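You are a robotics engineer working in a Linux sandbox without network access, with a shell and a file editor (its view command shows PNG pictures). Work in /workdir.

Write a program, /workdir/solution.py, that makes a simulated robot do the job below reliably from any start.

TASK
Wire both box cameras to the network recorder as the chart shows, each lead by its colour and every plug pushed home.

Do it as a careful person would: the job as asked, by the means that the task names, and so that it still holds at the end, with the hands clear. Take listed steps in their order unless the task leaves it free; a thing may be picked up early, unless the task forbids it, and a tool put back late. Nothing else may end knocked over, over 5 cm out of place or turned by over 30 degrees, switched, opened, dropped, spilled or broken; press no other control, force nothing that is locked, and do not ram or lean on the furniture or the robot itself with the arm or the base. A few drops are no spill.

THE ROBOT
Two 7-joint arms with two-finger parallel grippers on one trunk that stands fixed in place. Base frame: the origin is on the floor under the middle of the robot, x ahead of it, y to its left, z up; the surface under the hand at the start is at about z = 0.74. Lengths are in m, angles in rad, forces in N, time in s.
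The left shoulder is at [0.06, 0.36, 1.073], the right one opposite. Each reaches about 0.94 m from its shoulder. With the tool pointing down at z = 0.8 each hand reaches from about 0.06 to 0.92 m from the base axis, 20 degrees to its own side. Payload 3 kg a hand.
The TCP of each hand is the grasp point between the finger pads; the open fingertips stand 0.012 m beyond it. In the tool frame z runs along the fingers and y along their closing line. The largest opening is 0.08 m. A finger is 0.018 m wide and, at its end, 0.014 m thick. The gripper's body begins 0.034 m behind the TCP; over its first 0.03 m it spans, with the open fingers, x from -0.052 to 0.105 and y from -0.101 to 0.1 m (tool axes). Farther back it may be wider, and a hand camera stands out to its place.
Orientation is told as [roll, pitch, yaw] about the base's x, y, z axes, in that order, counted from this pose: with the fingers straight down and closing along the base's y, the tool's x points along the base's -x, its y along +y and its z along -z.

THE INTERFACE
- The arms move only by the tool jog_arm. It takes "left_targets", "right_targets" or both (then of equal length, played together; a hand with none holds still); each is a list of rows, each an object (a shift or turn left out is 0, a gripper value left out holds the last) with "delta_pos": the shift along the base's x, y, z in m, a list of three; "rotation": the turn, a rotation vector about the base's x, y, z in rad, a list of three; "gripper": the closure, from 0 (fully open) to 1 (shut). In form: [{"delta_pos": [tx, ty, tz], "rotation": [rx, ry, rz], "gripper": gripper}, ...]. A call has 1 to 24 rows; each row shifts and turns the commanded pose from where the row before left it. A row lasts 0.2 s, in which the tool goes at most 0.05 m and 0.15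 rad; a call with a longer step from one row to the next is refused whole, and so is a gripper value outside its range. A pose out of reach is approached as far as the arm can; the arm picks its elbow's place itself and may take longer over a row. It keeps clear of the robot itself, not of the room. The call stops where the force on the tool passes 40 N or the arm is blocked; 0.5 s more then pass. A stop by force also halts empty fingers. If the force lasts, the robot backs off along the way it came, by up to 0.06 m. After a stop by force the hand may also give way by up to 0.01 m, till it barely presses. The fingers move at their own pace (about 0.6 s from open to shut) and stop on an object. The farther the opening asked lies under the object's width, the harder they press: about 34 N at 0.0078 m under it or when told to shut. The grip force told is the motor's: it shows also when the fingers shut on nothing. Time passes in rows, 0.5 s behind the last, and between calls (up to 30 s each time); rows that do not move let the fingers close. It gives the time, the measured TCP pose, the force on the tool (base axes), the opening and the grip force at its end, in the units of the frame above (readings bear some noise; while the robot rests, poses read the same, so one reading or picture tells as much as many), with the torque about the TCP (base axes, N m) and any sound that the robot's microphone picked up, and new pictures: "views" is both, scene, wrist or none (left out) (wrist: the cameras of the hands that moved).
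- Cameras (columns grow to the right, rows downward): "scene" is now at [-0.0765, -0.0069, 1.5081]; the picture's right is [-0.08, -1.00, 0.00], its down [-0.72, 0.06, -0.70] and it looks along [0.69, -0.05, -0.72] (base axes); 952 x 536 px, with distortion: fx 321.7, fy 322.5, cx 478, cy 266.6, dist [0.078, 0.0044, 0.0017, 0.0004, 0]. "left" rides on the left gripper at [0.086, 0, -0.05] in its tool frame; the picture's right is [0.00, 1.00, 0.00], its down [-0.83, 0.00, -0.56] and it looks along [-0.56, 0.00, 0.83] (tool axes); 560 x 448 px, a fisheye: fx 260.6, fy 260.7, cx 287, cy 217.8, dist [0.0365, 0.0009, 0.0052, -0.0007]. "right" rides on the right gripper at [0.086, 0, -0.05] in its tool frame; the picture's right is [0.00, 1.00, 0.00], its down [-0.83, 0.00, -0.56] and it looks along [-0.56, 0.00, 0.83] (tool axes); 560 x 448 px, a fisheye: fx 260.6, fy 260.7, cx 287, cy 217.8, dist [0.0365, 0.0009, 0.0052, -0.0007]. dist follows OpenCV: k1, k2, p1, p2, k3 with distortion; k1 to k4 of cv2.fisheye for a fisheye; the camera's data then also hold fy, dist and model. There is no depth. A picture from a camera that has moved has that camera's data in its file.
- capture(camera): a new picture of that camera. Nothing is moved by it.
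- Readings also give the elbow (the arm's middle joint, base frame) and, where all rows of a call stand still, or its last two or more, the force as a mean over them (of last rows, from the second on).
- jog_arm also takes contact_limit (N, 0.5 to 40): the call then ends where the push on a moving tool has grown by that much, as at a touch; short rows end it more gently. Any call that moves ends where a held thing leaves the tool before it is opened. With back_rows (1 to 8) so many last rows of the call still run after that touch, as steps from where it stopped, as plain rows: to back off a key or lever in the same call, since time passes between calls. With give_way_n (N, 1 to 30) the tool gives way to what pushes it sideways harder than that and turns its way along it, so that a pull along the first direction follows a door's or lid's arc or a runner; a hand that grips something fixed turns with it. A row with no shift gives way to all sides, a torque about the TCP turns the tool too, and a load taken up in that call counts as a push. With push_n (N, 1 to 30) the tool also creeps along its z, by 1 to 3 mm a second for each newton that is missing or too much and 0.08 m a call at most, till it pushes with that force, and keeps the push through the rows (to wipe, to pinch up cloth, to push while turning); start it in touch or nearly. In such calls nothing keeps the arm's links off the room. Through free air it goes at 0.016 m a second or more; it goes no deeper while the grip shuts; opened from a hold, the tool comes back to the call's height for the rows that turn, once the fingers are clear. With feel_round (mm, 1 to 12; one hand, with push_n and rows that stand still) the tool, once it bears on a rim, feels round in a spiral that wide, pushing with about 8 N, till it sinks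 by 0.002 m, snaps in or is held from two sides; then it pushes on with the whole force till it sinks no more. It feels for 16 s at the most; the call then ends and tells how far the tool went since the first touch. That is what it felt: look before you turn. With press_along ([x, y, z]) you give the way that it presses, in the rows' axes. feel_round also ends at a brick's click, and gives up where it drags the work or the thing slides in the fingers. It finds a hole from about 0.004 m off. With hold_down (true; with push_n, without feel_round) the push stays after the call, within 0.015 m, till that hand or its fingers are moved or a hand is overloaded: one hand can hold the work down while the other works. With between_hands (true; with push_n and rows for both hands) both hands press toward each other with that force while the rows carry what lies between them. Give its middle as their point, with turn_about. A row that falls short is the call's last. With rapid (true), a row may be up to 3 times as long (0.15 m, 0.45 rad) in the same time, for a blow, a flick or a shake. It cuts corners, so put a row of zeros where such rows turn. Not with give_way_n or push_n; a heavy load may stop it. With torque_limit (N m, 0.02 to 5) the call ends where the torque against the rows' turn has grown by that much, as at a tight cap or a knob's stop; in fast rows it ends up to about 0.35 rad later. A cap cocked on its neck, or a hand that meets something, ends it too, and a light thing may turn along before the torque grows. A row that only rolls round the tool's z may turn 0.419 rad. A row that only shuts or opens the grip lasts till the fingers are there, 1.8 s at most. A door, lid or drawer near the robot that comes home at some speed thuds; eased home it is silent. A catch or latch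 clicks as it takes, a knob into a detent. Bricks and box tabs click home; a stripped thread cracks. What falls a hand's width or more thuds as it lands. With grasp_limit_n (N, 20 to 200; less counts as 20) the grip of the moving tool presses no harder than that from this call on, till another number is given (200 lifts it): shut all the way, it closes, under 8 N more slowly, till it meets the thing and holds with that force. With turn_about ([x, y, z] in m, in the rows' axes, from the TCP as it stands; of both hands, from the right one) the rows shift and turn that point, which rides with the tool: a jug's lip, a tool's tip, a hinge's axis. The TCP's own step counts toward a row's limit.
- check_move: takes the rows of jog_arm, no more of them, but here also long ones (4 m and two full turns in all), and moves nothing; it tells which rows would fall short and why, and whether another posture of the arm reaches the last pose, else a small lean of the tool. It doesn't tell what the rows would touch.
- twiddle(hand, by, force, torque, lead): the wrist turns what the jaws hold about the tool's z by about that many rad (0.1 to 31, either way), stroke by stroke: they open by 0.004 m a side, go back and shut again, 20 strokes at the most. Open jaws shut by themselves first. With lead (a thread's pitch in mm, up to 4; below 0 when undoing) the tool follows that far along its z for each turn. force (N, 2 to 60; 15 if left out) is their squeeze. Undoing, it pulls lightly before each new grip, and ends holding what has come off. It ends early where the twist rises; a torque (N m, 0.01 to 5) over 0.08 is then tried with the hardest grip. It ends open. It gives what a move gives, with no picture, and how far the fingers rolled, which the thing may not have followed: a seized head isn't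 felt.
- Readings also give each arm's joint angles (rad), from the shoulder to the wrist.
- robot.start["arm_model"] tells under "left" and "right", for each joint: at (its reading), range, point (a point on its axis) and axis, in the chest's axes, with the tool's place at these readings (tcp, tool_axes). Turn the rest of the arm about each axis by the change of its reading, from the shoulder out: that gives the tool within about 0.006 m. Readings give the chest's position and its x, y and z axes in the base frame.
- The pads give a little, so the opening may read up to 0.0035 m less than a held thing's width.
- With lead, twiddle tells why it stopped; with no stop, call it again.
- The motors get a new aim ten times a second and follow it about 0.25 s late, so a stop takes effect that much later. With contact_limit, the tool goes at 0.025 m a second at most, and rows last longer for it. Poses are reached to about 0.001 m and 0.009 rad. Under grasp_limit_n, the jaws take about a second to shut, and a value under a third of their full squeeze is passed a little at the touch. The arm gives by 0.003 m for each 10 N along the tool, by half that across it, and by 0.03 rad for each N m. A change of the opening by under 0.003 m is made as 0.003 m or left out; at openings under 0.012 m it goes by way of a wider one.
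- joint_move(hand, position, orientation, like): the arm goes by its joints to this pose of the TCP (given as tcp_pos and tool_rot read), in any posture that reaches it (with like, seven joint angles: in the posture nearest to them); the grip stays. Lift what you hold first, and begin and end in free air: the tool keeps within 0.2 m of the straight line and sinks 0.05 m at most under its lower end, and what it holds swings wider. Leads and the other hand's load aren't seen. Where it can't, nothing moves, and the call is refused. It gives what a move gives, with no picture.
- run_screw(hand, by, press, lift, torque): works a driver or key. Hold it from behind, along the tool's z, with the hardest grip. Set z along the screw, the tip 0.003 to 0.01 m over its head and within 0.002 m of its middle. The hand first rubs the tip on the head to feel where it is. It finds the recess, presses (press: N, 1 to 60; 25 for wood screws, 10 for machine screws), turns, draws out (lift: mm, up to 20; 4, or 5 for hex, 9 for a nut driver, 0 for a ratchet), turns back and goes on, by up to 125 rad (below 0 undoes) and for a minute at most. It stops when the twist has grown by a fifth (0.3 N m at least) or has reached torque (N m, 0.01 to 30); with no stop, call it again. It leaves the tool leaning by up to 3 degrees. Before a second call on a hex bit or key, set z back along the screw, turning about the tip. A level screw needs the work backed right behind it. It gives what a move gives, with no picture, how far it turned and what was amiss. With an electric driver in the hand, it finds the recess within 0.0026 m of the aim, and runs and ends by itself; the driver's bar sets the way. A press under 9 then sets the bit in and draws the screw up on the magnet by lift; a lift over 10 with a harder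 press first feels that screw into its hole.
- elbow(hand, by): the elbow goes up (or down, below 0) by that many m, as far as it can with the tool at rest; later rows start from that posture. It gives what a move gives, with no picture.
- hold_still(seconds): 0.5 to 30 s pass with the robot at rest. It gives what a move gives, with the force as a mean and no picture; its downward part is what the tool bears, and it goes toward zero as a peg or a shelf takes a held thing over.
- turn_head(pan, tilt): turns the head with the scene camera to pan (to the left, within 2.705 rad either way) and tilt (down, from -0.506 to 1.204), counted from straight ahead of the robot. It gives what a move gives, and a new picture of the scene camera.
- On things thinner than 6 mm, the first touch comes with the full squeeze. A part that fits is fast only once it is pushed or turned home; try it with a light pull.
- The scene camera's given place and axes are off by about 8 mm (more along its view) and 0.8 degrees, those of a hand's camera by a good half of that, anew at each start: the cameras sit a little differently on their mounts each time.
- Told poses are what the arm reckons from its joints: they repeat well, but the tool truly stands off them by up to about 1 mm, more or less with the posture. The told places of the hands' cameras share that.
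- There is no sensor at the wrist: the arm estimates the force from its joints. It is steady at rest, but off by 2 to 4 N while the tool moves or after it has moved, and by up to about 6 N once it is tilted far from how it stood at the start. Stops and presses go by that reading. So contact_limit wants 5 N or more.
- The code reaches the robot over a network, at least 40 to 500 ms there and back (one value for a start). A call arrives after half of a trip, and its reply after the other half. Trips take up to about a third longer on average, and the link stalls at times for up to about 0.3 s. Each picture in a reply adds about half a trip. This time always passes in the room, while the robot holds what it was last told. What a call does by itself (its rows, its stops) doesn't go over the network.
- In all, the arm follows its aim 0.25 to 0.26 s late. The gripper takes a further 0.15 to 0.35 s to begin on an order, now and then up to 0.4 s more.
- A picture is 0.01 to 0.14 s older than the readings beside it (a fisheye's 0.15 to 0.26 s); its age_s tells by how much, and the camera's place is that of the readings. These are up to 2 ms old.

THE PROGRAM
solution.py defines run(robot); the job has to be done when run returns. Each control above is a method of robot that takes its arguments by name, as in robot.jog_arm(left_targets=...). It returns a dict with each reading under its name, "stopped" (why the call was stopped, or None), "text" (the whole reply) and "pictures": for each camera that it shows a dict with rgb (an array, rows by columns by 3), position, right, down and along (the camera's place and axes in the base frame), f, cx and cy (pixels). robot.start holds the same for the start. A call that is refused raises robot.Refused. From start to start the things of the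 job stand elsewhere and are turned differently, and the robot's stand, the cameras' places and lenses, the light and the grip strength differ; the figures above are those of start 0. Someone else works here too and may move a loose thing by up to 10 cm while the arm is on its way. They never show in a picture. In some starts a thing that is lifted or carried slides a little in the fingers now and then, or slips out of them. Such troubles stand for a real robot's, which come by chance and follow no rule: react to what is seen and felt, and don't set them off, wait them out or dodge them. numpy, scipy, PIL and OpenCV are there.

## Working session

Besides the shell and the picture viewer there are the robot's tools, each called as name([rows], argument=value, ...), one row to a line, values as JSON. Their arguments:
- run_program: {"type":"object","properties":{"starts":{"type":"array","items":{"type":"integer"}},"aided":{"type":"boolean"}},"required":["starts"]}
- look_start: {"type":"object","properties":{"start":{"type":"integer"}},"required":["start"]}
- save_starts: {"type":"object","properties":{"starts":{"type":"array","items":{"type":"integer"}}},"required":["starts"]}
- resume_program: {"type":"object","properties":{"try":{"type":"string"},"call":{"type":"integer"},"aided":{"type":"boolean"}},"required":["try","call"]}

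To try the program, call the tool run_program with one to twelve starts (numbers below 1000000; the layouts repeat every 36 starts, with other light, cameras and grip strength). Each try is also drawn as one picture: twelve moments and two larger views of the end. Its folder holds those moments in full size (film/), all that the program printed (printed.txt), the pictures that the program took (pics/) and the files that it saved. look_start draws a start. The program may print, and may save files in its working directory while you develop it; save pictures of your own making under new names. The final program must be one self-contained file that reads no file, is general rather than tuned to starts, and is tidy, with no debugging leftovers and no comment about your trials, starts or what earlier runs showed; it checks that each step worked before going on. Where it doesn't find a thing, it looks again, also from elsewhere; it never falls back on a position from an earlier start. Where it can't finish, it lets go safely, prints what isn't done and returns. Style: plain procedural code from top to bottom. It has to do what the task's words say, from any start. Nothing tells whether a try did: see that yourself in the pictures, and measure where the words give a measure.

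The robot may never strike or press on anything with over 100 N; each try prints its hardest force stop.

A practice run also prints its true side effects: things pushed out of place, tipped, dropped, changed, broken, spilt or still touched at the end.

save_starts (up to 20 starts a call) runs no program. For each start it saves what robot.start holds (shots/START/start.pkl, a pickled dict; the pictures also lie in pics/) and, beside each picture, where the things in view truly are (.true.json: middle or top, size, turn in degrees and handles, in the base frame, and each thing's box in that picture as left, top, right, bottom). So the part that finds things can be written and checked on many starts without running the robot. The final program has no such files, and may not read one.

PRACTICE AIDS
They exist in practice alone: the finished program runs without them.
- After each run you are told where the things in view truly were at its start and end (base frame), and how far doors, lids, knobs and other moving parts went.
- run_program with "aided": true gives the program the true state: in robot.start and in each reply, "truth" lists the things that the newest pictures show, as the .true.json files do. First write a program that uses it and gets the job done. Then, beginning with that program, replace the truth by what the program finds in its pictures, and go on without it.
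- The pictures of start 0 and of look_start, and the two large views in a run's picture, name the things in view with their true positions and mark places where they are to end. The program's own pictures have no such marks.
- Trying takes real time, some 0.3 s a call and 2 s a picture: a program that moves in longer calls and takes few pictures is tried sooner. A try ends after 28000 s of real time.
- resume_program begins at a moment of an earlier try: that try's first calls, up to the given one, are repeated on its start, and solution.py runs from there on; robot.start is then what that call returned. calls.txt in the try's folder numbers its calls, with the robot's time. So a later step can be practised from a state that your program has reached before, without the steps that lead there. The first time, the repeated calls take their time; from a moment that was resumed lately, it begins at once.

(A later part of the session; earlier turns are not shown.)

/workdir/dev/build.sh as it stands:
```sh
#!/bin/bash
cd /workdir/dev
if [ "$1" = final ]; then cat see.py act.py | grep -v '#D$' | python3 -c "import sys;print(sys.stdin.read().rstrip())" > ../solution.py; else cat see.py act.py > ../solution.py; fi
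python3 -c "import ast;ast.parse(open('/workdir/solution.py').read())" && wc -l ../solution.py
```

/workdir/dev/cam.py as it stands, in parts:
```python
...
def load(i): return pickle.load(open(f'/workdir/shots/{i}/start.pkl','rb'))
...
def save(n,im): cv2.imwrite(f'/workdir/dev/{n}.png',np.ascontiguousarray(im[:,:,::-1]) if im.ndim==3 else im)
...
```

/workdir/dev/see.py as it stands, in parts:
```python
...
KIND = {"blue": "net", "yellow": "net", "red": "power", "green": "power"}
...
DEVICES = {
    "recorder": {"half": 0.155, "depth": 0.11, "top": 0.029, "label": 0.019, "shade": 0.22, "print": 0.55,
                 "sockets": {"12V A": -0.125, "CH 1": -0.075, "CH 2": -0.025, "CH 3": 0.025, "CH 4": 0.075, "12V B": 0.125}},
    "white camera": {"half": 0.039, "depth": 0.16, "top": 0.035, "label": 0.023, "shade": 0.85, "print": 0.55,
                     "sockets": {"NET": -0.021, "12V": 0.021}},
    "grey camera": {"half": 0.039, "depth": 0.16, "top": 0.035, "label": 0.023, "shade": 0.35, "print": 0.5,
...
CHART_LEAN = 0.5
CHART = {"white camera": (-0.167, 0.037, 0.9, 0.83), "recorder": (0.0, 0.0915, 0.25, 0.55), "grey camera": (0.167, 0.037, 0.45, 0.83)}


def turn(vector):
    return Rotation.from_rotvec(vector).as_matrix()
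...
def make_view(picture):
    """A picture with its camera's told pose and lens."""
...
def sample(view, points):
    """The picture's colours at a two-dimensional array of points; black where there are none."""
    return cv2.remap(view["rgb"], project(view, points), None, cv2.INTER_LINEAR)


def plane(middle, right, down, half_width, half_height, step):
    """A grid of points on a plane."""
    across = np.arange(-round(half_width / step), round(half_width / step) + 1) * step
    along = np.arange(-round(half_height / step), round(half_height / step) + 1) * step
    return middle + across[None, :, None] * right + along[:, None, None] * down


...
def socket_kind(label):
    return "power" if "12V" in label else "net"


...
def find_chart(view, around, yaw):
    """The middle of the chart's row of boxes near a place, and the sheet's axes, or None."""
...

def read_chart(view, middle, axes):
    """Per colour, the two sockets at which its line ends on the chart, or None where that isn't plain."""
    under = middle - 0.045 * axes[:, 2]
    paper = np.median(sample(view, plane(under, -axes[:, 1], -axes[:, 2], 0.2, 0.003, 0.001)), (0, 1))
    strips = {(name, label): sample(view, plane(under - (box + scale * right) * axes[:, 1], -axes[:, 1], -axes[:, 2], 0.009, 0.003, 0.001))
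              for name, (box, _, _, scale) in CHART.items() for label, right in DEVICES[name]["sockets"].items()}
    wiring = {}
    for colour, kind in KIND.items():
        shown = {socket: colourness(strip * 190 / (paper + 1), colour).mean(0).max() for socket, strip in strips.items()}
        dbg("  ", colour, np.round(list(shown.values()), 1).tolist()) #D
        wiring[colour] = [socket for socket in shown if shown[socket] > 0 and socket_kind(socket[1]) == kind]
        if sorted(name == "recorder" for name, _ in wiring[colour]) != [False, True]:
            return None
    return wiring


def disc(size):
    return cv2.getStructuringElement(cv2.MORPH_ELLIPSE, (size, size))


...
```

```bash
cd /workdir/dev; sed -n 350,700p act.py
```

```text
    rig["snapped"] = False
    missing = (home - held_plug(rig, hand, hold)[0]) @ ahead
    for limit in (26, 32):
        shift_hand(rig, hand, (missing + 0.012) * ahead, step=0.0013, contact_limit=limit)
        missing = (home - held_plug(rig, hand, hold)[0]) @ ahead
        dbg("    pushed", limit, round(missing * 1000, 1), rig["snapped"], rig["now"][hand + "_contact_force"]) #D
        if rig["snapped"] or not 0.0005 < missing < 0.009:
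            break
    if not rig["snapped"] and missing > 0.002:
        return False
    # The hand gives way after a stop and may take the plug along, so it presses on again before it lets go.
    for _ in range(4):
        shift_hand(rig, hand, 0.0015 * ahead)
        dbg("    press", round((home - held_plug(rig, hand, hold)[0]) @ ahead * 1000, 1), rig["now"][hand + "_contact_force"]) #D
        if rig["now"][hand + "_contact_force"] @ ahead < -11:
            break
    return True


def carry(rig, hand, hold, goal, axes):
    """Lifts a gripped plug, keeping it off the devices, and takes it over the other leads to above a goal."""
    centre, lying = held_plug(rig, hand, hold)
    back = max(0.003, (centre - bench_place(rig, 0.041, 0.0, 0.0)) @ axes[:, 0])
    return (shift_hand(rig, hand, 0.012 * UP - back * lying[:, 0], step=0.012)
            and shift_hand(rig, hand, (CARRY_Z - 0.012 - centre[2]) * UP, step=0.02)
            and move(rig, {hand: carrying(hold, np.r_[goal[:2], CARRY_Z], axes)}, step=0.025))


def insert(rig, hand, colour, socket, hold):
    """Carries a gripped plug to its socket and pushes it home. Tells whether it did, and gives the last known hold."""
    home, axes = seat(rig, socket)
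    ahead, nose = axes[:, 0], PLUG[KIND[colour]]["nose"]
    before = home - (nose + 0.028) * ahead
    if not carry(rig, hand, hold, before, axes):
        return False, hold
    for left, up in ((0, 0), (0, 0), (0, 0.0018), (0, -0.0018), (0.0018, 0), (-0.0018, 0)):
        if not (move(rig, {hand: carrying(hold, before - 0.013 * UP, axes)}, step=0.015, look=True) and holds_plug(rig, hand, colour)):
            return False, hold
        seen = check_hold(rig, hand, colour, hold)
        if seen is None or not firm(seen):
            return False, seen or hold
        hold = seen
        device = rig["devices"][socket[0]]
        hole = find_hole(hand_view(rig, hand), KIND[colour], socket_place(device, *socket), device["yaw"], 0.003, 0.0025)
        dbg("    hole", None if hole is None else np.round((hole - socket_place(device, *socket)) * 1000, 1)) #D
        target = (home if hole is None else hole - BODY * ahead) + axes @ [0.0, left, up]
        mouth = target - (nose + 0.004) * ahead
        if not move(rig, {hand: carrying(hold, mouth, axes)}, step=0.012):
            return False, hold
        miss = mouth - held_plug(rig, hand, hold)[0]
        if np.linalg.norm(np.cross(miss, ahead)) > 0.0003:
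            shift_hand(rig, hand, miss)
        dbg("    entered", np.round(miss * 1000, 1), np.round((held_plug(rig, hand, hold)[0] - mouth) * 1000, 1)) #D
        if push_home(rig, hand, hold, home, ahead):
            return True, hold
        shift_hand(rig, hand, -0.018 * ahead, step=0.004)
    return False, hold


def put_down(rig, hand, hold, spot):
    """Lays a held plug level on the bench, nose towards the devices, and lets go."""
    axes = heading(rig["devices"]["recorder"]["yaw"])
    if rig["now"][hand + "_width"] > 0.002:
        place, tool = carrying(hold, np.r_[spot[:2], BENCH + 0.0075], axes)
        if not 0.0 < tool[:, 2] @ axes[:, 0] < 0.35:
            tool = axes @ tool_axes(0.0, 0.2)
        place[2] = max(place[2], grasp_height(0.35, 0.001))
        move(rig, {hand: (np.r_[place[:2], CARRY_Z], tool)}, step=0.02)
        lower(rig, hand, place, tool)
    set_fingers(rig, hand, OPENING)


def spot_cost(rig, job, spot, held_at, tail):
    """How bad it is to bring a plug to a spot by holding its lead at a place that is so far behind it."""
    plug, socket, mate = job
    recorder = rig["devices"]["recorder"]
    axes = heading(recorder["yaw"])
    ahead, left, _ = (spot - recorder["middle"]) @ axes
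    foreign = others(plug["colour"])
    cost = colour_area(plug["view"], foreign, spot, axes, 0.03, 0.035) \
        + 0.3 * colour_area(plug["view"], foreign, spot - 0.09 * axes[:, 0], axes, 0.06, 0.015)
    cost += 3e4 * (max(0.0, ahead + 0.07) + max(0.0, abs(left) - 0.36) + max(0.0, 0.45 - held_at[0]))
    for colour in foreign:
        hung = [other for other in rig["wiring"][colour] if other in rig["filled"]]
        cost += 200 * bool(hung and in_field(rig, spot, hung))
    if mate in rig["filled"]:
        slack = np.linalg.norm(seat(rig, socket)[0] - seat(rig, mate)[0]) + 0.06 - tail
        cost += 3e4 * max(0.0, np.linalg.norm(held_at - seat(rig, mate)[0] + 0.025 * axes[:, 0]) - slack)
    return cost


def open_spot(rig, job, near, befores):
    """The best spot for a plug close to a place, at one of these distances before the devices."""
    recorder = rig["devices"]["recorder"]
    left = (near - recorder["middle"]) @ heading(recorder["yaw"])[:, 1]
    return min((bench_place(rig, before, left + aside, 0.004) for before in befores for aside in np.arange(-7, 8) * 0.015),
               key=lambda spot: spot_cost(rig, job, spot, spot, 0.0) + 1e3 * np.linalg.norm(spot - near))


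def plan_draw(rig, plug, neighbours):
    """A hand and its pose on a free stretch of a plug's cable, behind what lies over it, and that station's number."""
    cable, plans = plug["cable"], []
    crossed = max([index + 4 for index, station in enumerate(cable[:30]) if station["over"]], default=0)
    for index, station in list(enumerate(cable))[3:]:
        for skew in (0.0, 0.3, -0.3):
            yaw = np.arctan(np.tan(station["yaw"])) + skew
            place, axes = np.r_[station["place"][:2], grasp_height(0.0, 0.0015)], tool_axes(yaw, 0.0)
            hand = min(SIDE, key=lambda hand: stretch(hand, place, axes))
            if stretch(hand, place, axes) < REACH and clear_of_devices(rig, place, axes):
                clutter = sum(colour_area(plug["view"], others(plug["colour"]), station["place"] + up * UP, heading(yaw), 0.014, 0.026)
                              for up in (0.0, 0.022))
                cost = clutter + 2 * index + 60 * abs(skew) + 150 * (index < crossed) + 300 * among(place, rig["vain draws"]) \
                    + 500 * (not fingers_free(station["place"], heading(yaw), neighbours))
                plans.append((cost, hand, place, yaw, index))
    return min(plans, key=lambda plan: plan[0])[1:] if plans else None


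def draw_free(rig, job, neighbours):
    """Draws a plug by its cable to an open spot, without taking the fingers through another lead."""
    plug = job[0]
    plan = plan_draw(rig, plug, neighbours)
    if plan is None:
        dbg("    no draw plan") #D
        return
    hand, place, yaw, index = plan
    tail = 0.019 + 0.005 * index
    end_axes = tool_axes(np.clip(yaw - wrapped(plug["cable"][index]["yaw"]), -1.4, 1.4), 0.0)

    def cost(way):
        angle, length = way
        end = place - length * heading(angle)[:, 0]
        lands = end + tail * (plug["centre"] - end) / np.linalg.norm(plug["centre"] - end)
        swept = sum(colour_area(plug["view"], others(plug["colour"]), np.r_[(place + end)[:2] / 2, BENCH + up], heading(angle),
                                length / 2 + 0.01, 0.018) for up in (0.004, 0.026))
        return spot_cost(rig, job, np.r_[lands[:2], BENCH + 0.004], end, tail) + 2 * swept + 500 * length + 30 * abs(angle) \
            + 300 * (np.linalg.norm(lands - plug["centre"]) < 0.03) + 1e4 * (not clear_of_devices(rig, end, end_axes))

    angle, length = min(((angle, length) for angle in np.arange(-7, 8) * 0.25 for length in np.arange(0.04, 0.17, 0.02)), key=cost)
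    way = -heading(angle)[:, 0]
    dbg("    draw", hand, np.round(place, 3), round(yaw, 2), index, angle, round(length, 2), round(cost((angle, length)))) #D
    axes = tool_axes(yaw, 0.0)
    drawn = False
    if travel(rig, hand, np.r_[place[:2], TRAVEL_Z], axes, span=[place + length * way], opening=0.023):
        if lower(rig, hand, place, axes) and 0.0015 < set_fingers(rig, hand, 0.0) < 0.011:
            dbg("    cable width", rig["now"][hand + "_width"], rig["now"][hand + "_tcp_pos"]) #D
            lifted = place + 0.004 * UP
            drawn = move(rig, {hand: (lifted + 0.015 * way, axes)}, step=0.005) \
                and move(rig, {hand: (lifted + length * way, end_axes)}, step=0.005, contact_limit=9)
            if not drawn:
                shift_hand(rig, hand, -min((rig["aim"][hand][0] - place) @ way, 0.04) * way, step=0.01)
        set_fingers(rig, hand, 0.023)
    if not drawn:
        dbg("    no success drawing") #D
        rig["vain draws"].append(place)


def pair_up(rig, plugs):
    """Jobs of a loose plug, its socket and the socket of the lead's other end, such that no lead crosses itself."""
    jobs = []
    for colour, sockets in rig["wiring"].items():
        ends = sorted((plug for plug in plugs if plug["colour"] == colour), key=lambda plug: plug["centre"][1])
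        free = sorted((socket for socket in sockets if socket not in rig["filled"]), key=lambda socket: seat(rig, socket)[0][1])
        if len(ends) == 1:
            free.sort(key=lambda socket: np.linalg.norm(seat(rig, socket)[0] - ends[0]["centre"]))
        jobs += [(plug, socket, sockets[1 - sockets.index(socket)]) for plug, socket in zip(ends, free)]
    return jobs


def leads_over(plug):
    return {colour for station in plug["cable"] for colour in station["over"]}


def in_the_way(rig, job, jobs):
    """The jobs whose plugs this job's lead would come to hang over, or whose cables lie on this one."""
    plug, socket, mate = job
    hung = [socket, mate] if KIND[plug["colour"]] == "power" or mate in rig["filled"] else [socket]
    found = []
    for other in jobs:
        crossings = [station["place"] for station in plug["cable"] if other[0]["colour"] in station["over"]]
        lies_on = any(np.linalg.norm(station["place"] - crossing) < 0.01 for station in other[0]["cable"] for crossing in crossings)
        if other[0]["colour"] != plug["colour"] and (lies_on or in_field(rig, other[0]["centre"], hung)):
            found.append(other)
    return found


def would_hook(rig, job):
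    """Whether the way to its socket takes a plug over a plugged-in lead that its cable runs under."""
    plug, socket, _ = job
    home, axes = seat(rig, socket)
    way = (home - 0.04 * axes[:, 0] - plug["centre"]) * [1, 1, 0]
    fixed = [colour for colour in leads_over(plug) if any(other in rig["filled"] for other in rig["wiring"][colour])]
    return colour_area(plug["view"], fixed, plug["centre"] + way / 2 + 0.02 * UP, heading(np.arctan2(way[1], way[0])),
                       np.linalg.norm(way) / 2 + 0.002, 0.004) > 10


def rank(rig, job, jobs):
    """Short leads come first, since the long ones run round them; then what disturbs the others least."""
    plug, socket, mate = job
    drag = sum(abs(np.linalg.norm(other["centre"] - seat(rig, socket)[0]) - 0.15) + 0.1 * in_field(rig, other["centre"], [socket])
               for other, _, _ in jobs if other["colour"] == plug["colour"] and other is not plug)
    return rig["tries"][socket] // 4, KIND[plug["colour"]] == "net", len(in_the_way(rig, job, jobs)) + len(leads_over(plug)), drag


def grip(rig, plug, goal, plugs):
    """Picks a plug up where that can be done. Gives the hand and the hold; the hand is None where nothing was tried."""
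    neighbours = [other for other in plugs if other is not plug]
    plan = None if among(plug["centre"], rig["vain picks"]) else plan_grasp(rig, SIDE, plug, goal, neighbours)
    if plan is None:
        return None, None
    hold = pick(rig, plan[0], plug, goal, neighbours)
    if hold is None:
        rig["vain picks"].append(plug["centre"])
    return plan[0], hold


def do_next(rig, plugs):
    """Does one step: lays a plug aside that is in the way, draws the next plug free or plugs it in."""
    jobs = pair_up(rig, plugs)
    job = min(jobs, key=lambda job: rank(rig, job, jobs))
    plug, socket, _ = job
    dbg("job", rig["calls"], rig["now"]["time"], plug["colour"], np.round(plug["centre"], 3), round(plug["yaw"], 2), socket, rank(rig, job, jobs), leads_over(plug)) #D
    for other in in_the_way(rig, job, jobs):
        if rig["moved"][other[1]] < 2 and not leads_over(other[0]):
            spot = open_spot(rig, other, other[0]["centre"] - [0.04, 0.0, 0.0], (0.185, 0.21, 0.24, 0.27))
            hand, hold = grip(rig, other[0], spot, plugs)
            dbg("  aside", other[0]["colour"], np.round(other[0]["centre"], 3), np.round(spot, 3), hand, hold is not None) #D
            if hold:
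                rig["moved"][other[1]] += 1
                carry(rig, hand, hold, spot, seat(rig, socket)[1])
                put_down(rig, hand, hold, spot)
            if hand:
                return
    rig["tries"][socket] += 1
    home, axes = seat(rig, socket)
    hand, hold = (None, None) if rig["tries"][socket] <= 2 and would_hook(rig, job) else grip(rig, plug, home, plugs)
    if hand is None:
        draw_free(rig, job, [other for other in plugs if other is not plug])
        rig["vain picks"].clear()
    elif hold:
        done, hold = insert(rig, hand, plug["colour"], socket, hold)
        dbg("  inserted", done) #D
        if done:
            set_fingers(rig, hand, OPENING)
        else:
            put_down(rig, hand, hold, open_spot(rig, job, home - 0.09 * axes[:, 0], (0.08, 0.11, 0.14, 0.17, 0.2)))


def standing_out(rig):
    """From near views of all devices, the sockets whose plug isn't home, each with its colour and how far it stands out."""
    amiss = []
    for name in sorted(DEVICES, key=lambda name: -rig["devices"][name]["middle"][1]):
        view = look_at_face(rig, rig["devices"][name])
        for colour, sockets in rig["wiring"].items():
            for socket in sockets:
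                if socket[0] == name and view:
                    home, axes = seat(rig, socket)
                    fits = [fit_plug(view, colour, home - out * axes[:, 0], axes, [0.005, 0.0005, 0.0002, 0.02, 0.02, 0.02], (5, 3, 2))
                            for out in (0.0, 0.005)]
                    centre, _, share = max(fits, key=lambda fit: fit[2])
                    out = (home - centre) @ axes[:, 0]
                    dbg("  inspect", socket, round(out * 1000, 1), np.round([f[2] for f in fits], 2)) #D
                    if out > 0.0009 or share < 0.3:
                        amiss.append((socket, colour, max(out, 0.0)))
    return amiss


def push_again(rig, socket, colour, out):
    """Grips a plug that sits in its socket and pushes it home."""
    home, axes = seat(rig, socket)
    hand = "left" if home[1] > 0 else "right"
    hold = np.array([0.004, 0.0, -0.0085]) @ tool_axes(0.0, 0.2), tool_axes(0.0, 0.2).T
    place, tool = carrying(hold, home - out * axes[:, 0], axes)
    if not (travel(rig, hand, np.r_[place[:2], TRAVEL_Z], tool, opening=OPENING)
            and move(rig, {hand: (place, tool)}, step=0.005, contact_limit=8)):
        return False
    set_fingers(rig, hand, 0.0)
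    done = holds_plug(rig, hand, colour) and push_home(rig, hand, hold, home, axes[:, 0])
    dbg("  again", socket, done) #D
    set_fingers(rig, hand, OPENING)
    return done


def wire_up(rig):
    """Does the job and gives what is left undone."""
    if not measure_mounts(rig):
        return "all leads: the hand cameras didn't see the fingers"
    if not (find_recorder(rig) and find_cameras(rig)):
        return "all leads: not all three devices were found"
    dbg(rig["devices"]) #D
    if not find_wiring(rig):
        return "all leads: the chart couldn't be read"
    dbg(rig["wiring"]) #D
    sockets = [socket for pair in rig["wiring"].values() for socket in pair]
    rig["tries"], rig["moved"] = dict.fromkeys(sockets, 0), dict.fromkeys(sockets, 0)
    lookouts = [(0.0, 0.0), (0.12, 0.0), (0.03, 0.14), (-0.04, -0.04)]
    undone, pressed, blind = sockets, set(), 0
    for _ in range(45):
        rig["filled"], plugs = survey(rig, *lookouts[blind % len(lookouts)]) or (rig["filled"], [])
        undone = [socket for socket in sockets if socket not in rig["filled"]]
        dbg("survey", len(rig["filled"]), [(p["colour"], np.round(p["centre"][:2], 3).tolist(), round(float(p["yaw"]), 2), round(float(p["share"]), 2)) for p in plugs]) #D
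        if plugs:
            blind = 0
            pressed.clear()
            do_next(rig, plugs)
        elif undone:
            blind += 1
            if blind == 2 * len(lookouts):
                break
        else:
            amiss = [(socket, colour, out) for socket, colour, out in standing_out(rig) if socket not in pressed or out > 0.002]
            if not amiss:
                return None
            undone = [socket for socket, _, _ in amiss]
            pressed.update(socket for socket, colour, out in amiss if push_again(rig, socket, colour, out))
    return "the plugs of " + ", ".join(" ".join(socket) for socket in undone)


def run(robot):
    rig = {"robot": robot, "now": dict(robot.start), "mounts": {}, "devices": {}, "filled": [], "vain picks": [], "vain draws": [],
           "snapped": False}
    rig["calls"] = 0 #D
    rig["aim"] = {hand: told_pose(rig, hand) for hand in SIDE}
    try:
        undone = wire_up(rig)
    except robot.Refused as refusal:
        undone = f"the rest of the wiring, since a move was refused: {refusal}"
        for hand in SIDE:
            set_fingers(rig, hand, max(OPENING, rig["now"][hand + "_width"]))
    rise(rig)
    move(rig, {hand: (np.array([0.52, 0.28 * side, BENCH + 0.28]), tool_axes(0.0, 0.0)) for hand, side in SIDE.items()})
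    print("Both cameras are wired." if undone is None else "Not done: " + undone)


def truth_hold(rig, hand, colour, centre, axes): #D
    for t in rig["now"].get("truth", []): #D
        if colour in t["name"] and "plug" in t["name"] and np.linalg.norm(np.array(t["centre"]) - centre) < 0.03: #D
            c = np.array(t["centre"]) - (0.0015 * axes[:, 0] if KIND[colour] == "net" else 0) #D
            dbg("      truth err", np.round((centre - c) * 1000, 1), "tilt", t["tilt"], "fit", round(90 + np.degrees(np.arcsin(axes[2, 0])), 1), "yaw", t["yaw"], "in tool", np.round((c - told_pose(rig, hand)[0]) * 1000, 1)) #D
def dbg(*a): #D
    with open("log.txt", "a") as f: print(*a, file=f) #D
```

```bash
cd /workdir; ls runs/015_start17/pics; ls shots | tr '\n' ' '
```

```text
000_left.json
000_left.png
000_right.json
000_right.png
000_scene.json
000_scene.png
001_left.json
001_left.png
001_right.json
001_right.png
002_left.json
002_left.png
002_right.json
002_right.png
006_left.json
006_left.png
007_left.json
007_left.png
009_right.json
009_right.png
011_left.json
011_left.png
015_right.json
015_right.png
0 1 10 11 12 13 14 15 16 17 18 19 2 20 21 22 23 24 25 26 27 28 29 3 30 31 32 33 34 35 4 5 6 7 8 9 
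```

```bash
cd /workdir; python3 -c "
from PIL import Image
a=Image.open('runs/015_start17/pics/011_left.png');b=Image.open('runs/015_start17/pics/015_right.png')
o=Image.new('RGB',(1120,448));o.paste(a,(0,0));o.paste(b,(560,0));o=o.resize((1680,672),Image.LANCZOS);o.save('dev/t.png')"
```

```text
(no output)
```

View /workdir/dev/t.png

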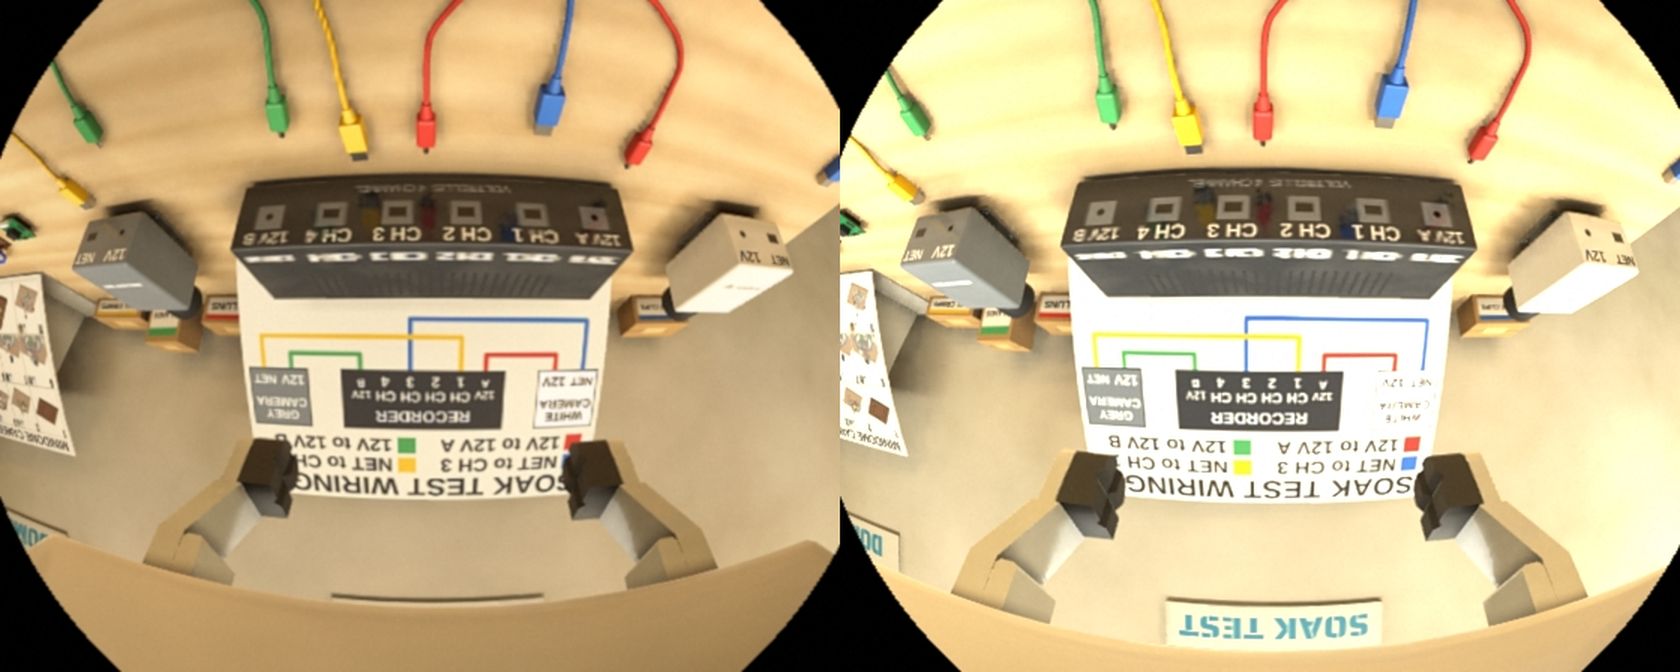

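```bash
cd /workdir/dev; cat > charttest.py <<'E'
import sys, json, glob, pickle, numpy as np
from PIL import Image
src=open('see.py').read()
def dbg(*a): pass
exec(src)
INK = {"blue": [0.82, 0.55, 0.13], "yellow": [0.03, 0.22, 0.97], "red": [0.1, 0.7, 0.7], "green": [0.73, 0.33, 0.6]}
for s,ps in ((2,['011_left']),(17,['011_left','015_right']),(26,['011_left'])):
  for p in ps:
    b=f'../runs/015_start{s}/pics/{p}'
    try: j=json.load(open(b+'.json'))
    except Exception as e: print(e, glob.glob(f'../runs/015_start{s}/pics/*.png')); continue
    j['rgb']=np.array(Image.open(b+'.png').convert('RGB'))
    v=make_view(j)
    middle,axes=find_chart(v,np.array([0.9775,0.011,0.89]),0.0)
    under = middle - 0.045 * axes[:, 2]
    paper = np.median(sample(v, plane(under, -axes[:, 1], -axes[:, 2], 0.2, 0.003, 0.001)), (0, 1))
    print(s,p,paper)
    for name, (box, _, _, scale) in CHART.items():
      for label, right in DEVICES[name]["sockets"].items():
        strip=sample(v, plane(under - (box + scale * right) * axes[:, 1], -axes[:, 1], -axes[:, 2], 0.009, 0.003, 0.001))
        inks=(1-strip/paper).mean(0); ink=inks[np.argmax(np.linalg.norm(inks,axis=1))]
        print('   ',name,label,np.round(ink,2),round(float(np.linalg.norm(ink)),2),{c:round(float(ink@INK[c]/np.linalg.norm(ink+1e-9)/np.linalg.norm(INK[c])),2) for c in INK})
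E
python3 charttest.py
```

```text
2 011_left [254.5459  254.39453 253.67383]
    white camera NET [0.63 0.47 0.2 ] 0.81 {'blue': 0.99, 'yellow': 0.39, 'red': 0.66, 'green': 0.9}
    white camera 12V [0.12 0.6  0.64] 0.89 {'blue': 0.58, 'yellow': 0.86, 'red': 1.0, 'green': 0.76}
    recorder 12V A [0.15 0.67 0.72] 1.0 {'blue': 0.59, 'yellow': 0.86, 'red': 1.0, 'green': 0.77}
    recorder CH 1 [0.07 0.15 0.7 ] 0.72 {'blue': 0.32, 'yellow': 1.0, 'red': 0.84, 'green': 0.72}
    recorder CH 2 [-0. -0. -0.] 0.01 {'blue': -0.43, 'yellow': -0.97, 'red': -0.8, 'green': -0.82}
    recorder CH 3 [0.7  0.54 0.23] 0.91 {'blue': 0.99, 'yellow': 0.39, 'red': 0.66, 'green': 0.9}
    recorder CH 4 [-0. -0. -0.] 0.01 {'blue': -0.5, 'yellow': -0.97, 'red': -0.91, 'green': -0.83}
    recorder 12V B [0.58 0.3  0.53] 0.85 {'blue': 0.85, 'yellow': 0.71, 'red': 0.76, 'green': 1.0}
    grey camera 12V [0.57 0.29 0.52] 0.82 {'blue': 0.84, 'yellow': 0.72, 'red': 0.77, 'green': 1.0}
    grey camera NET [0.05 0.11 0.61] 0.62 {'blue': 0.29, 'yellow': 1.0, 'red': 0.82, 'green': 0.71}
17 011_left [249.42383 233.      198.66699]
    white camera NET [0.52 0.42 0.21] 0.7 {'blue': 0.98, 'yellow': 0.45, 'red': 0.71, 'green': 0.92}
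    white camera 12V [0.17 0.56 0.62] 0.86 {'blue': 0.62, 'yellow': 0.86, 'red': 0.99, 'green': 0.8}
    recorder 12V A [0.18 0.6  0.65] 0.91 {'blue': 0.63, 'yellow': 0.85, 'red': 0.99, 'green': 0.8}
    recorder CH 1 [0.04 0.17 0.6 ] 0.62 {'blue': 0.32, 'yellow': 1.0, 'red': 0.87, 'green': 0.71}
    recorder CH 2 [-0.   -0.   -0.01] 0.01 {'blue': -0.43, 'yellow': -0.99, 'red': -0.91, 'green': -0.77}
    recorder CH 3 [0.62 0.51 0.25] 0.84 {'blue': 0.98, 'yellow': 0.44, 'red': 0.71, 'green': 0.92}
    recorder CH 4 [0.01 0.01 0.01] 0.02 {'blue': 0.8, 'yellow': 0.78, 'red': 0.92, 'green': 0.93}
    recorder 12V B [0.52 0.31 0.51] 0.79 {'blue': 0.84, 'yellow': 0.74, 'red': 0.8, 'green': 0.99}
    grey camera 12V [0.47 0.28 0.46] 0.72 {'blue': 0.84, 'yellow': 0.73, 'red': 0.79, 'green': 0.99}
    grey camera NET [0.04 0.15 0.52] 0.54 {'blue': 0.35, 'yellow': 1.0, 'red': 0.88, 'green': 0.72}
17 015_right [254.71875 254.78125 254.18945]
    white camera NET [0.46 0.35 0.16] 0.6 {'blue': 0.99, 'yellow': 0.41, 'red': 0.67, 'green': 0.91}
    white camera 12V [0.14 0.5  0.6 ] 0.79 {'blue': 0.59, 'yellow': 0.88, 'red': 0.99, 'green': 0.79}
    recorder 12V A [0.14 0.54 0.63] 0.84 {'blue': 0.59, 'yellow': 0.88, 'red': 0.99, 'green': 0.79}
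    recorder CH 1 [0.02 0.02 0.54] 0.54 {'blue': 0.18, 'yellow': 0.98, 'red': 0.74, 'green': 0.64}
    recorder CH 2 [ 0.  0. -0.] 0.01 {'blue': 0.88, 'yellow': -0.15, 'red': 0.3, 'green': 0.51}
    recorder CH 3 [0.56 0.42 0.19] 0.73 {'blue': 0.99, 'yellow': 0.41, 'red': 0.67, 'green': 0.91}
    recorder CH 4 [-0. -0. -0.] 0.0 {'blue': -0.5, 'yellow': -0.96, 'red': -0.82, 'green': -0.85}
    recorder 12V B [0.44 0.19 0.48] 0.68 {'blue': 0.78, 'yellow': 0.77, 'red': 0.76, 'green': 0.99}
    grey camera 12V [0.44 0.19 0.48] 0.68 {'blue': 0.78, 'yellow': 0.77, 'red': 0.76, 'green': 0.99}
    grey camera NET [0.03 0.03 0.52] 0.52 {'blue': 0.21, 'yellow': 0.99, 'red': 0.75, 'green': 0.66}
26 011_left [177.83203 162.6582  143.40625]
    white camera NET [0.62 0.5  0.25] 0.84 {'blue': 0.98, 'yellow': 0.45, 'red': 0.71, 'green': 0.92}
    white camera 12V [0.21 0.61 0.66] 0.92 {'blue': 0.65, 'yellow': 0.85, 'red': 0.99, 'green': 0.81}
    recorder 12V A [0.23 0.63 0.66] 0.94 {'blue': 0.66, 'yellow': 0.84, 'red': 0.99, 'green': 0.82}
    recorder CH 1 [0.04 0.2  0.64] 0.67 {'blue': 0.33, 'yellow': 1.0, 'red': 0.88, 'green': 0.71}
    recorder CH 2 [0.01 0.02 0.01] 0.02 {'blue': 0.87, 'yellow': 0.67, 'red': 0.9, 'green': 0.91}
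    recorder CH 3 [0.67 0.54 0.24] 0.89 {'blue': 0.99, 'yellow': 0.41, 'red': 0.69, 'green': 0.91}
    recorder CH 4 [0.03 0.03 0.02] 0.04 {'blue': 0.9, 'yellow': 0.64, 'red': 0.86, 'green': 0.94}
    recorder 12V B [0.62 0.38 0.58] 0.93 {'blue': 0.86, 'yellow': 0.72, 'red': 0.79, 'green': 0.99}
    grey camera 12V [0.57 0.34 0.54] 0.85 {'blue': 0.85, 'yellow': 0.72, 'red': 0.79, 'green': 1.0}
    grey camera NET [0.04 0.17 0.6 ] 0.63 {'blue': 0.33, 'yellow': 1.0, 'red': 0.88, 'green': 0.71}
```

```bash
cd /workdir/dev; python3 - <<'E'
s=open('see.py').read()
old=s[s.index('def read_chart'):s.index('def disc')]
new='''def read_chart(view, middle, axes):
    """Per colour, the two sockets at which its line ends on the chart, or None where that isn't plain."""
    under, right, down = middle - 0.045 * axes[:, 2], -axes[:, 1], -axes[:, 2]
    paper = np.median(sample(view, plane(under, right, down, 0.2, 0.003, 0.001)), (0, 1)) + 1
    wiring = {colour: [] for colour in KIND}
    for name, (box, _, _, scale) in CHART.items():
        for label, place in DEVICES[name]["sockets"].items():
            strip = sample(view, plane(under + (box + scale * place) * right, right, down, 0.009, 0.003, 0.001))
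            ink = max(1 - strip.mean(0) / paper, key=np.linalg.norm)
            if np.linalg.norm(ink) > 0.25:
                wiring[max(INK, key=lambda colour: ink @ INK[colour])].append((name, label))
    plain = all(sorted(name == "recorder" for name, _ in sockets) == [False, True]
                and all(socket_kind(label) == KIND[colour] for _, label in sockets) for colour, sockets in wiring.items())
    return wiring if plain else None


'''
s=s.replace(old,new)
s=s.replace('''"grey camera": (0.167, 0.037, 0.45, 0.83)}
''','''"grey camera": (0.167, 0.037, 0.45, 0.83)}
# In which proportions the chart's inks darken the paper's red, green and blue.
INK = {"blue": [0.76, 0.60, 0.26], "yellow": [0.06, 0.22, 0.97], "red": [0.18, 0.66, 0.73], "green": [0.67, 0.36, 0.65]}
''')
open('see.py','w').write(s)
E
cat > charttest.py <<'E'
import sys, json, glob, pickle, numpy as np
from PIL import Image
src=open('see.py').read()
def dbg(*a): pass
exec(src)
for s,ps in ((2,['011_left']),(17,['011_left','015_right']),(26,['011_left'])):
  for p in ps:
    b=f'../runs/015_start{s}/pics/{p}'
    j=json.load(open(b+'.json'))
    j['rgb']=np.array(Image.open(b+'.png').convert('RGB'))
    v=make_view(j)
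    print(read_chart(v,*find_chart(v,np.array([0.9775,0.011,0.89]),0.0)))
E
python3 charttest.py; ./build.sh; cp ../solution.py sol_016.py; grep -n '"test"' ../solution.py
```

```text
{'blue': [('white camera', 'NET'), ('recorder', 'CH 3')], 'yellow': [('recorder', 'CH 1'), ('grey camera', 'NET')], 'red': [('white camera', '12V'), ('recorder', '12V A')], 'green': [('recorder', '12V B'), ('grey camera', '12V')]}
{'blue': [('white camera', 'NET'), ('recorder', 'CH 3')], 'yellow': [('recorder', 'CH 1'), ('grey camera', 'NET')], 'red': [('white camera', '12V'), ('recorder', '12V A')], 'green': [('recorder', '12V B'), ('grey camera', '12V')]}
{'blue': [('white camera', 'NET'), ('recorder', 'CH 3')], 'yellow': [('recorder', 'CH 1'), ('grey camera', 'NET')], 'red': [('white camera', '12V'), ('recorder', '12V A')], 'green': [('recorder', '12V B'), ('grey camera', '12V')]}
{'blue': [('white camera', 'NET'), ('recorder', 'CH 3')], 'yellow': [('recorder', 'CH 1'), ('grey camera', 'NET')], 'red': [('white camera', '12V'), ('recorder', '12V A')], 'green': [('recorder', '12V B'), ('grey camera', '12V')]}
1096 ../solution.py
```

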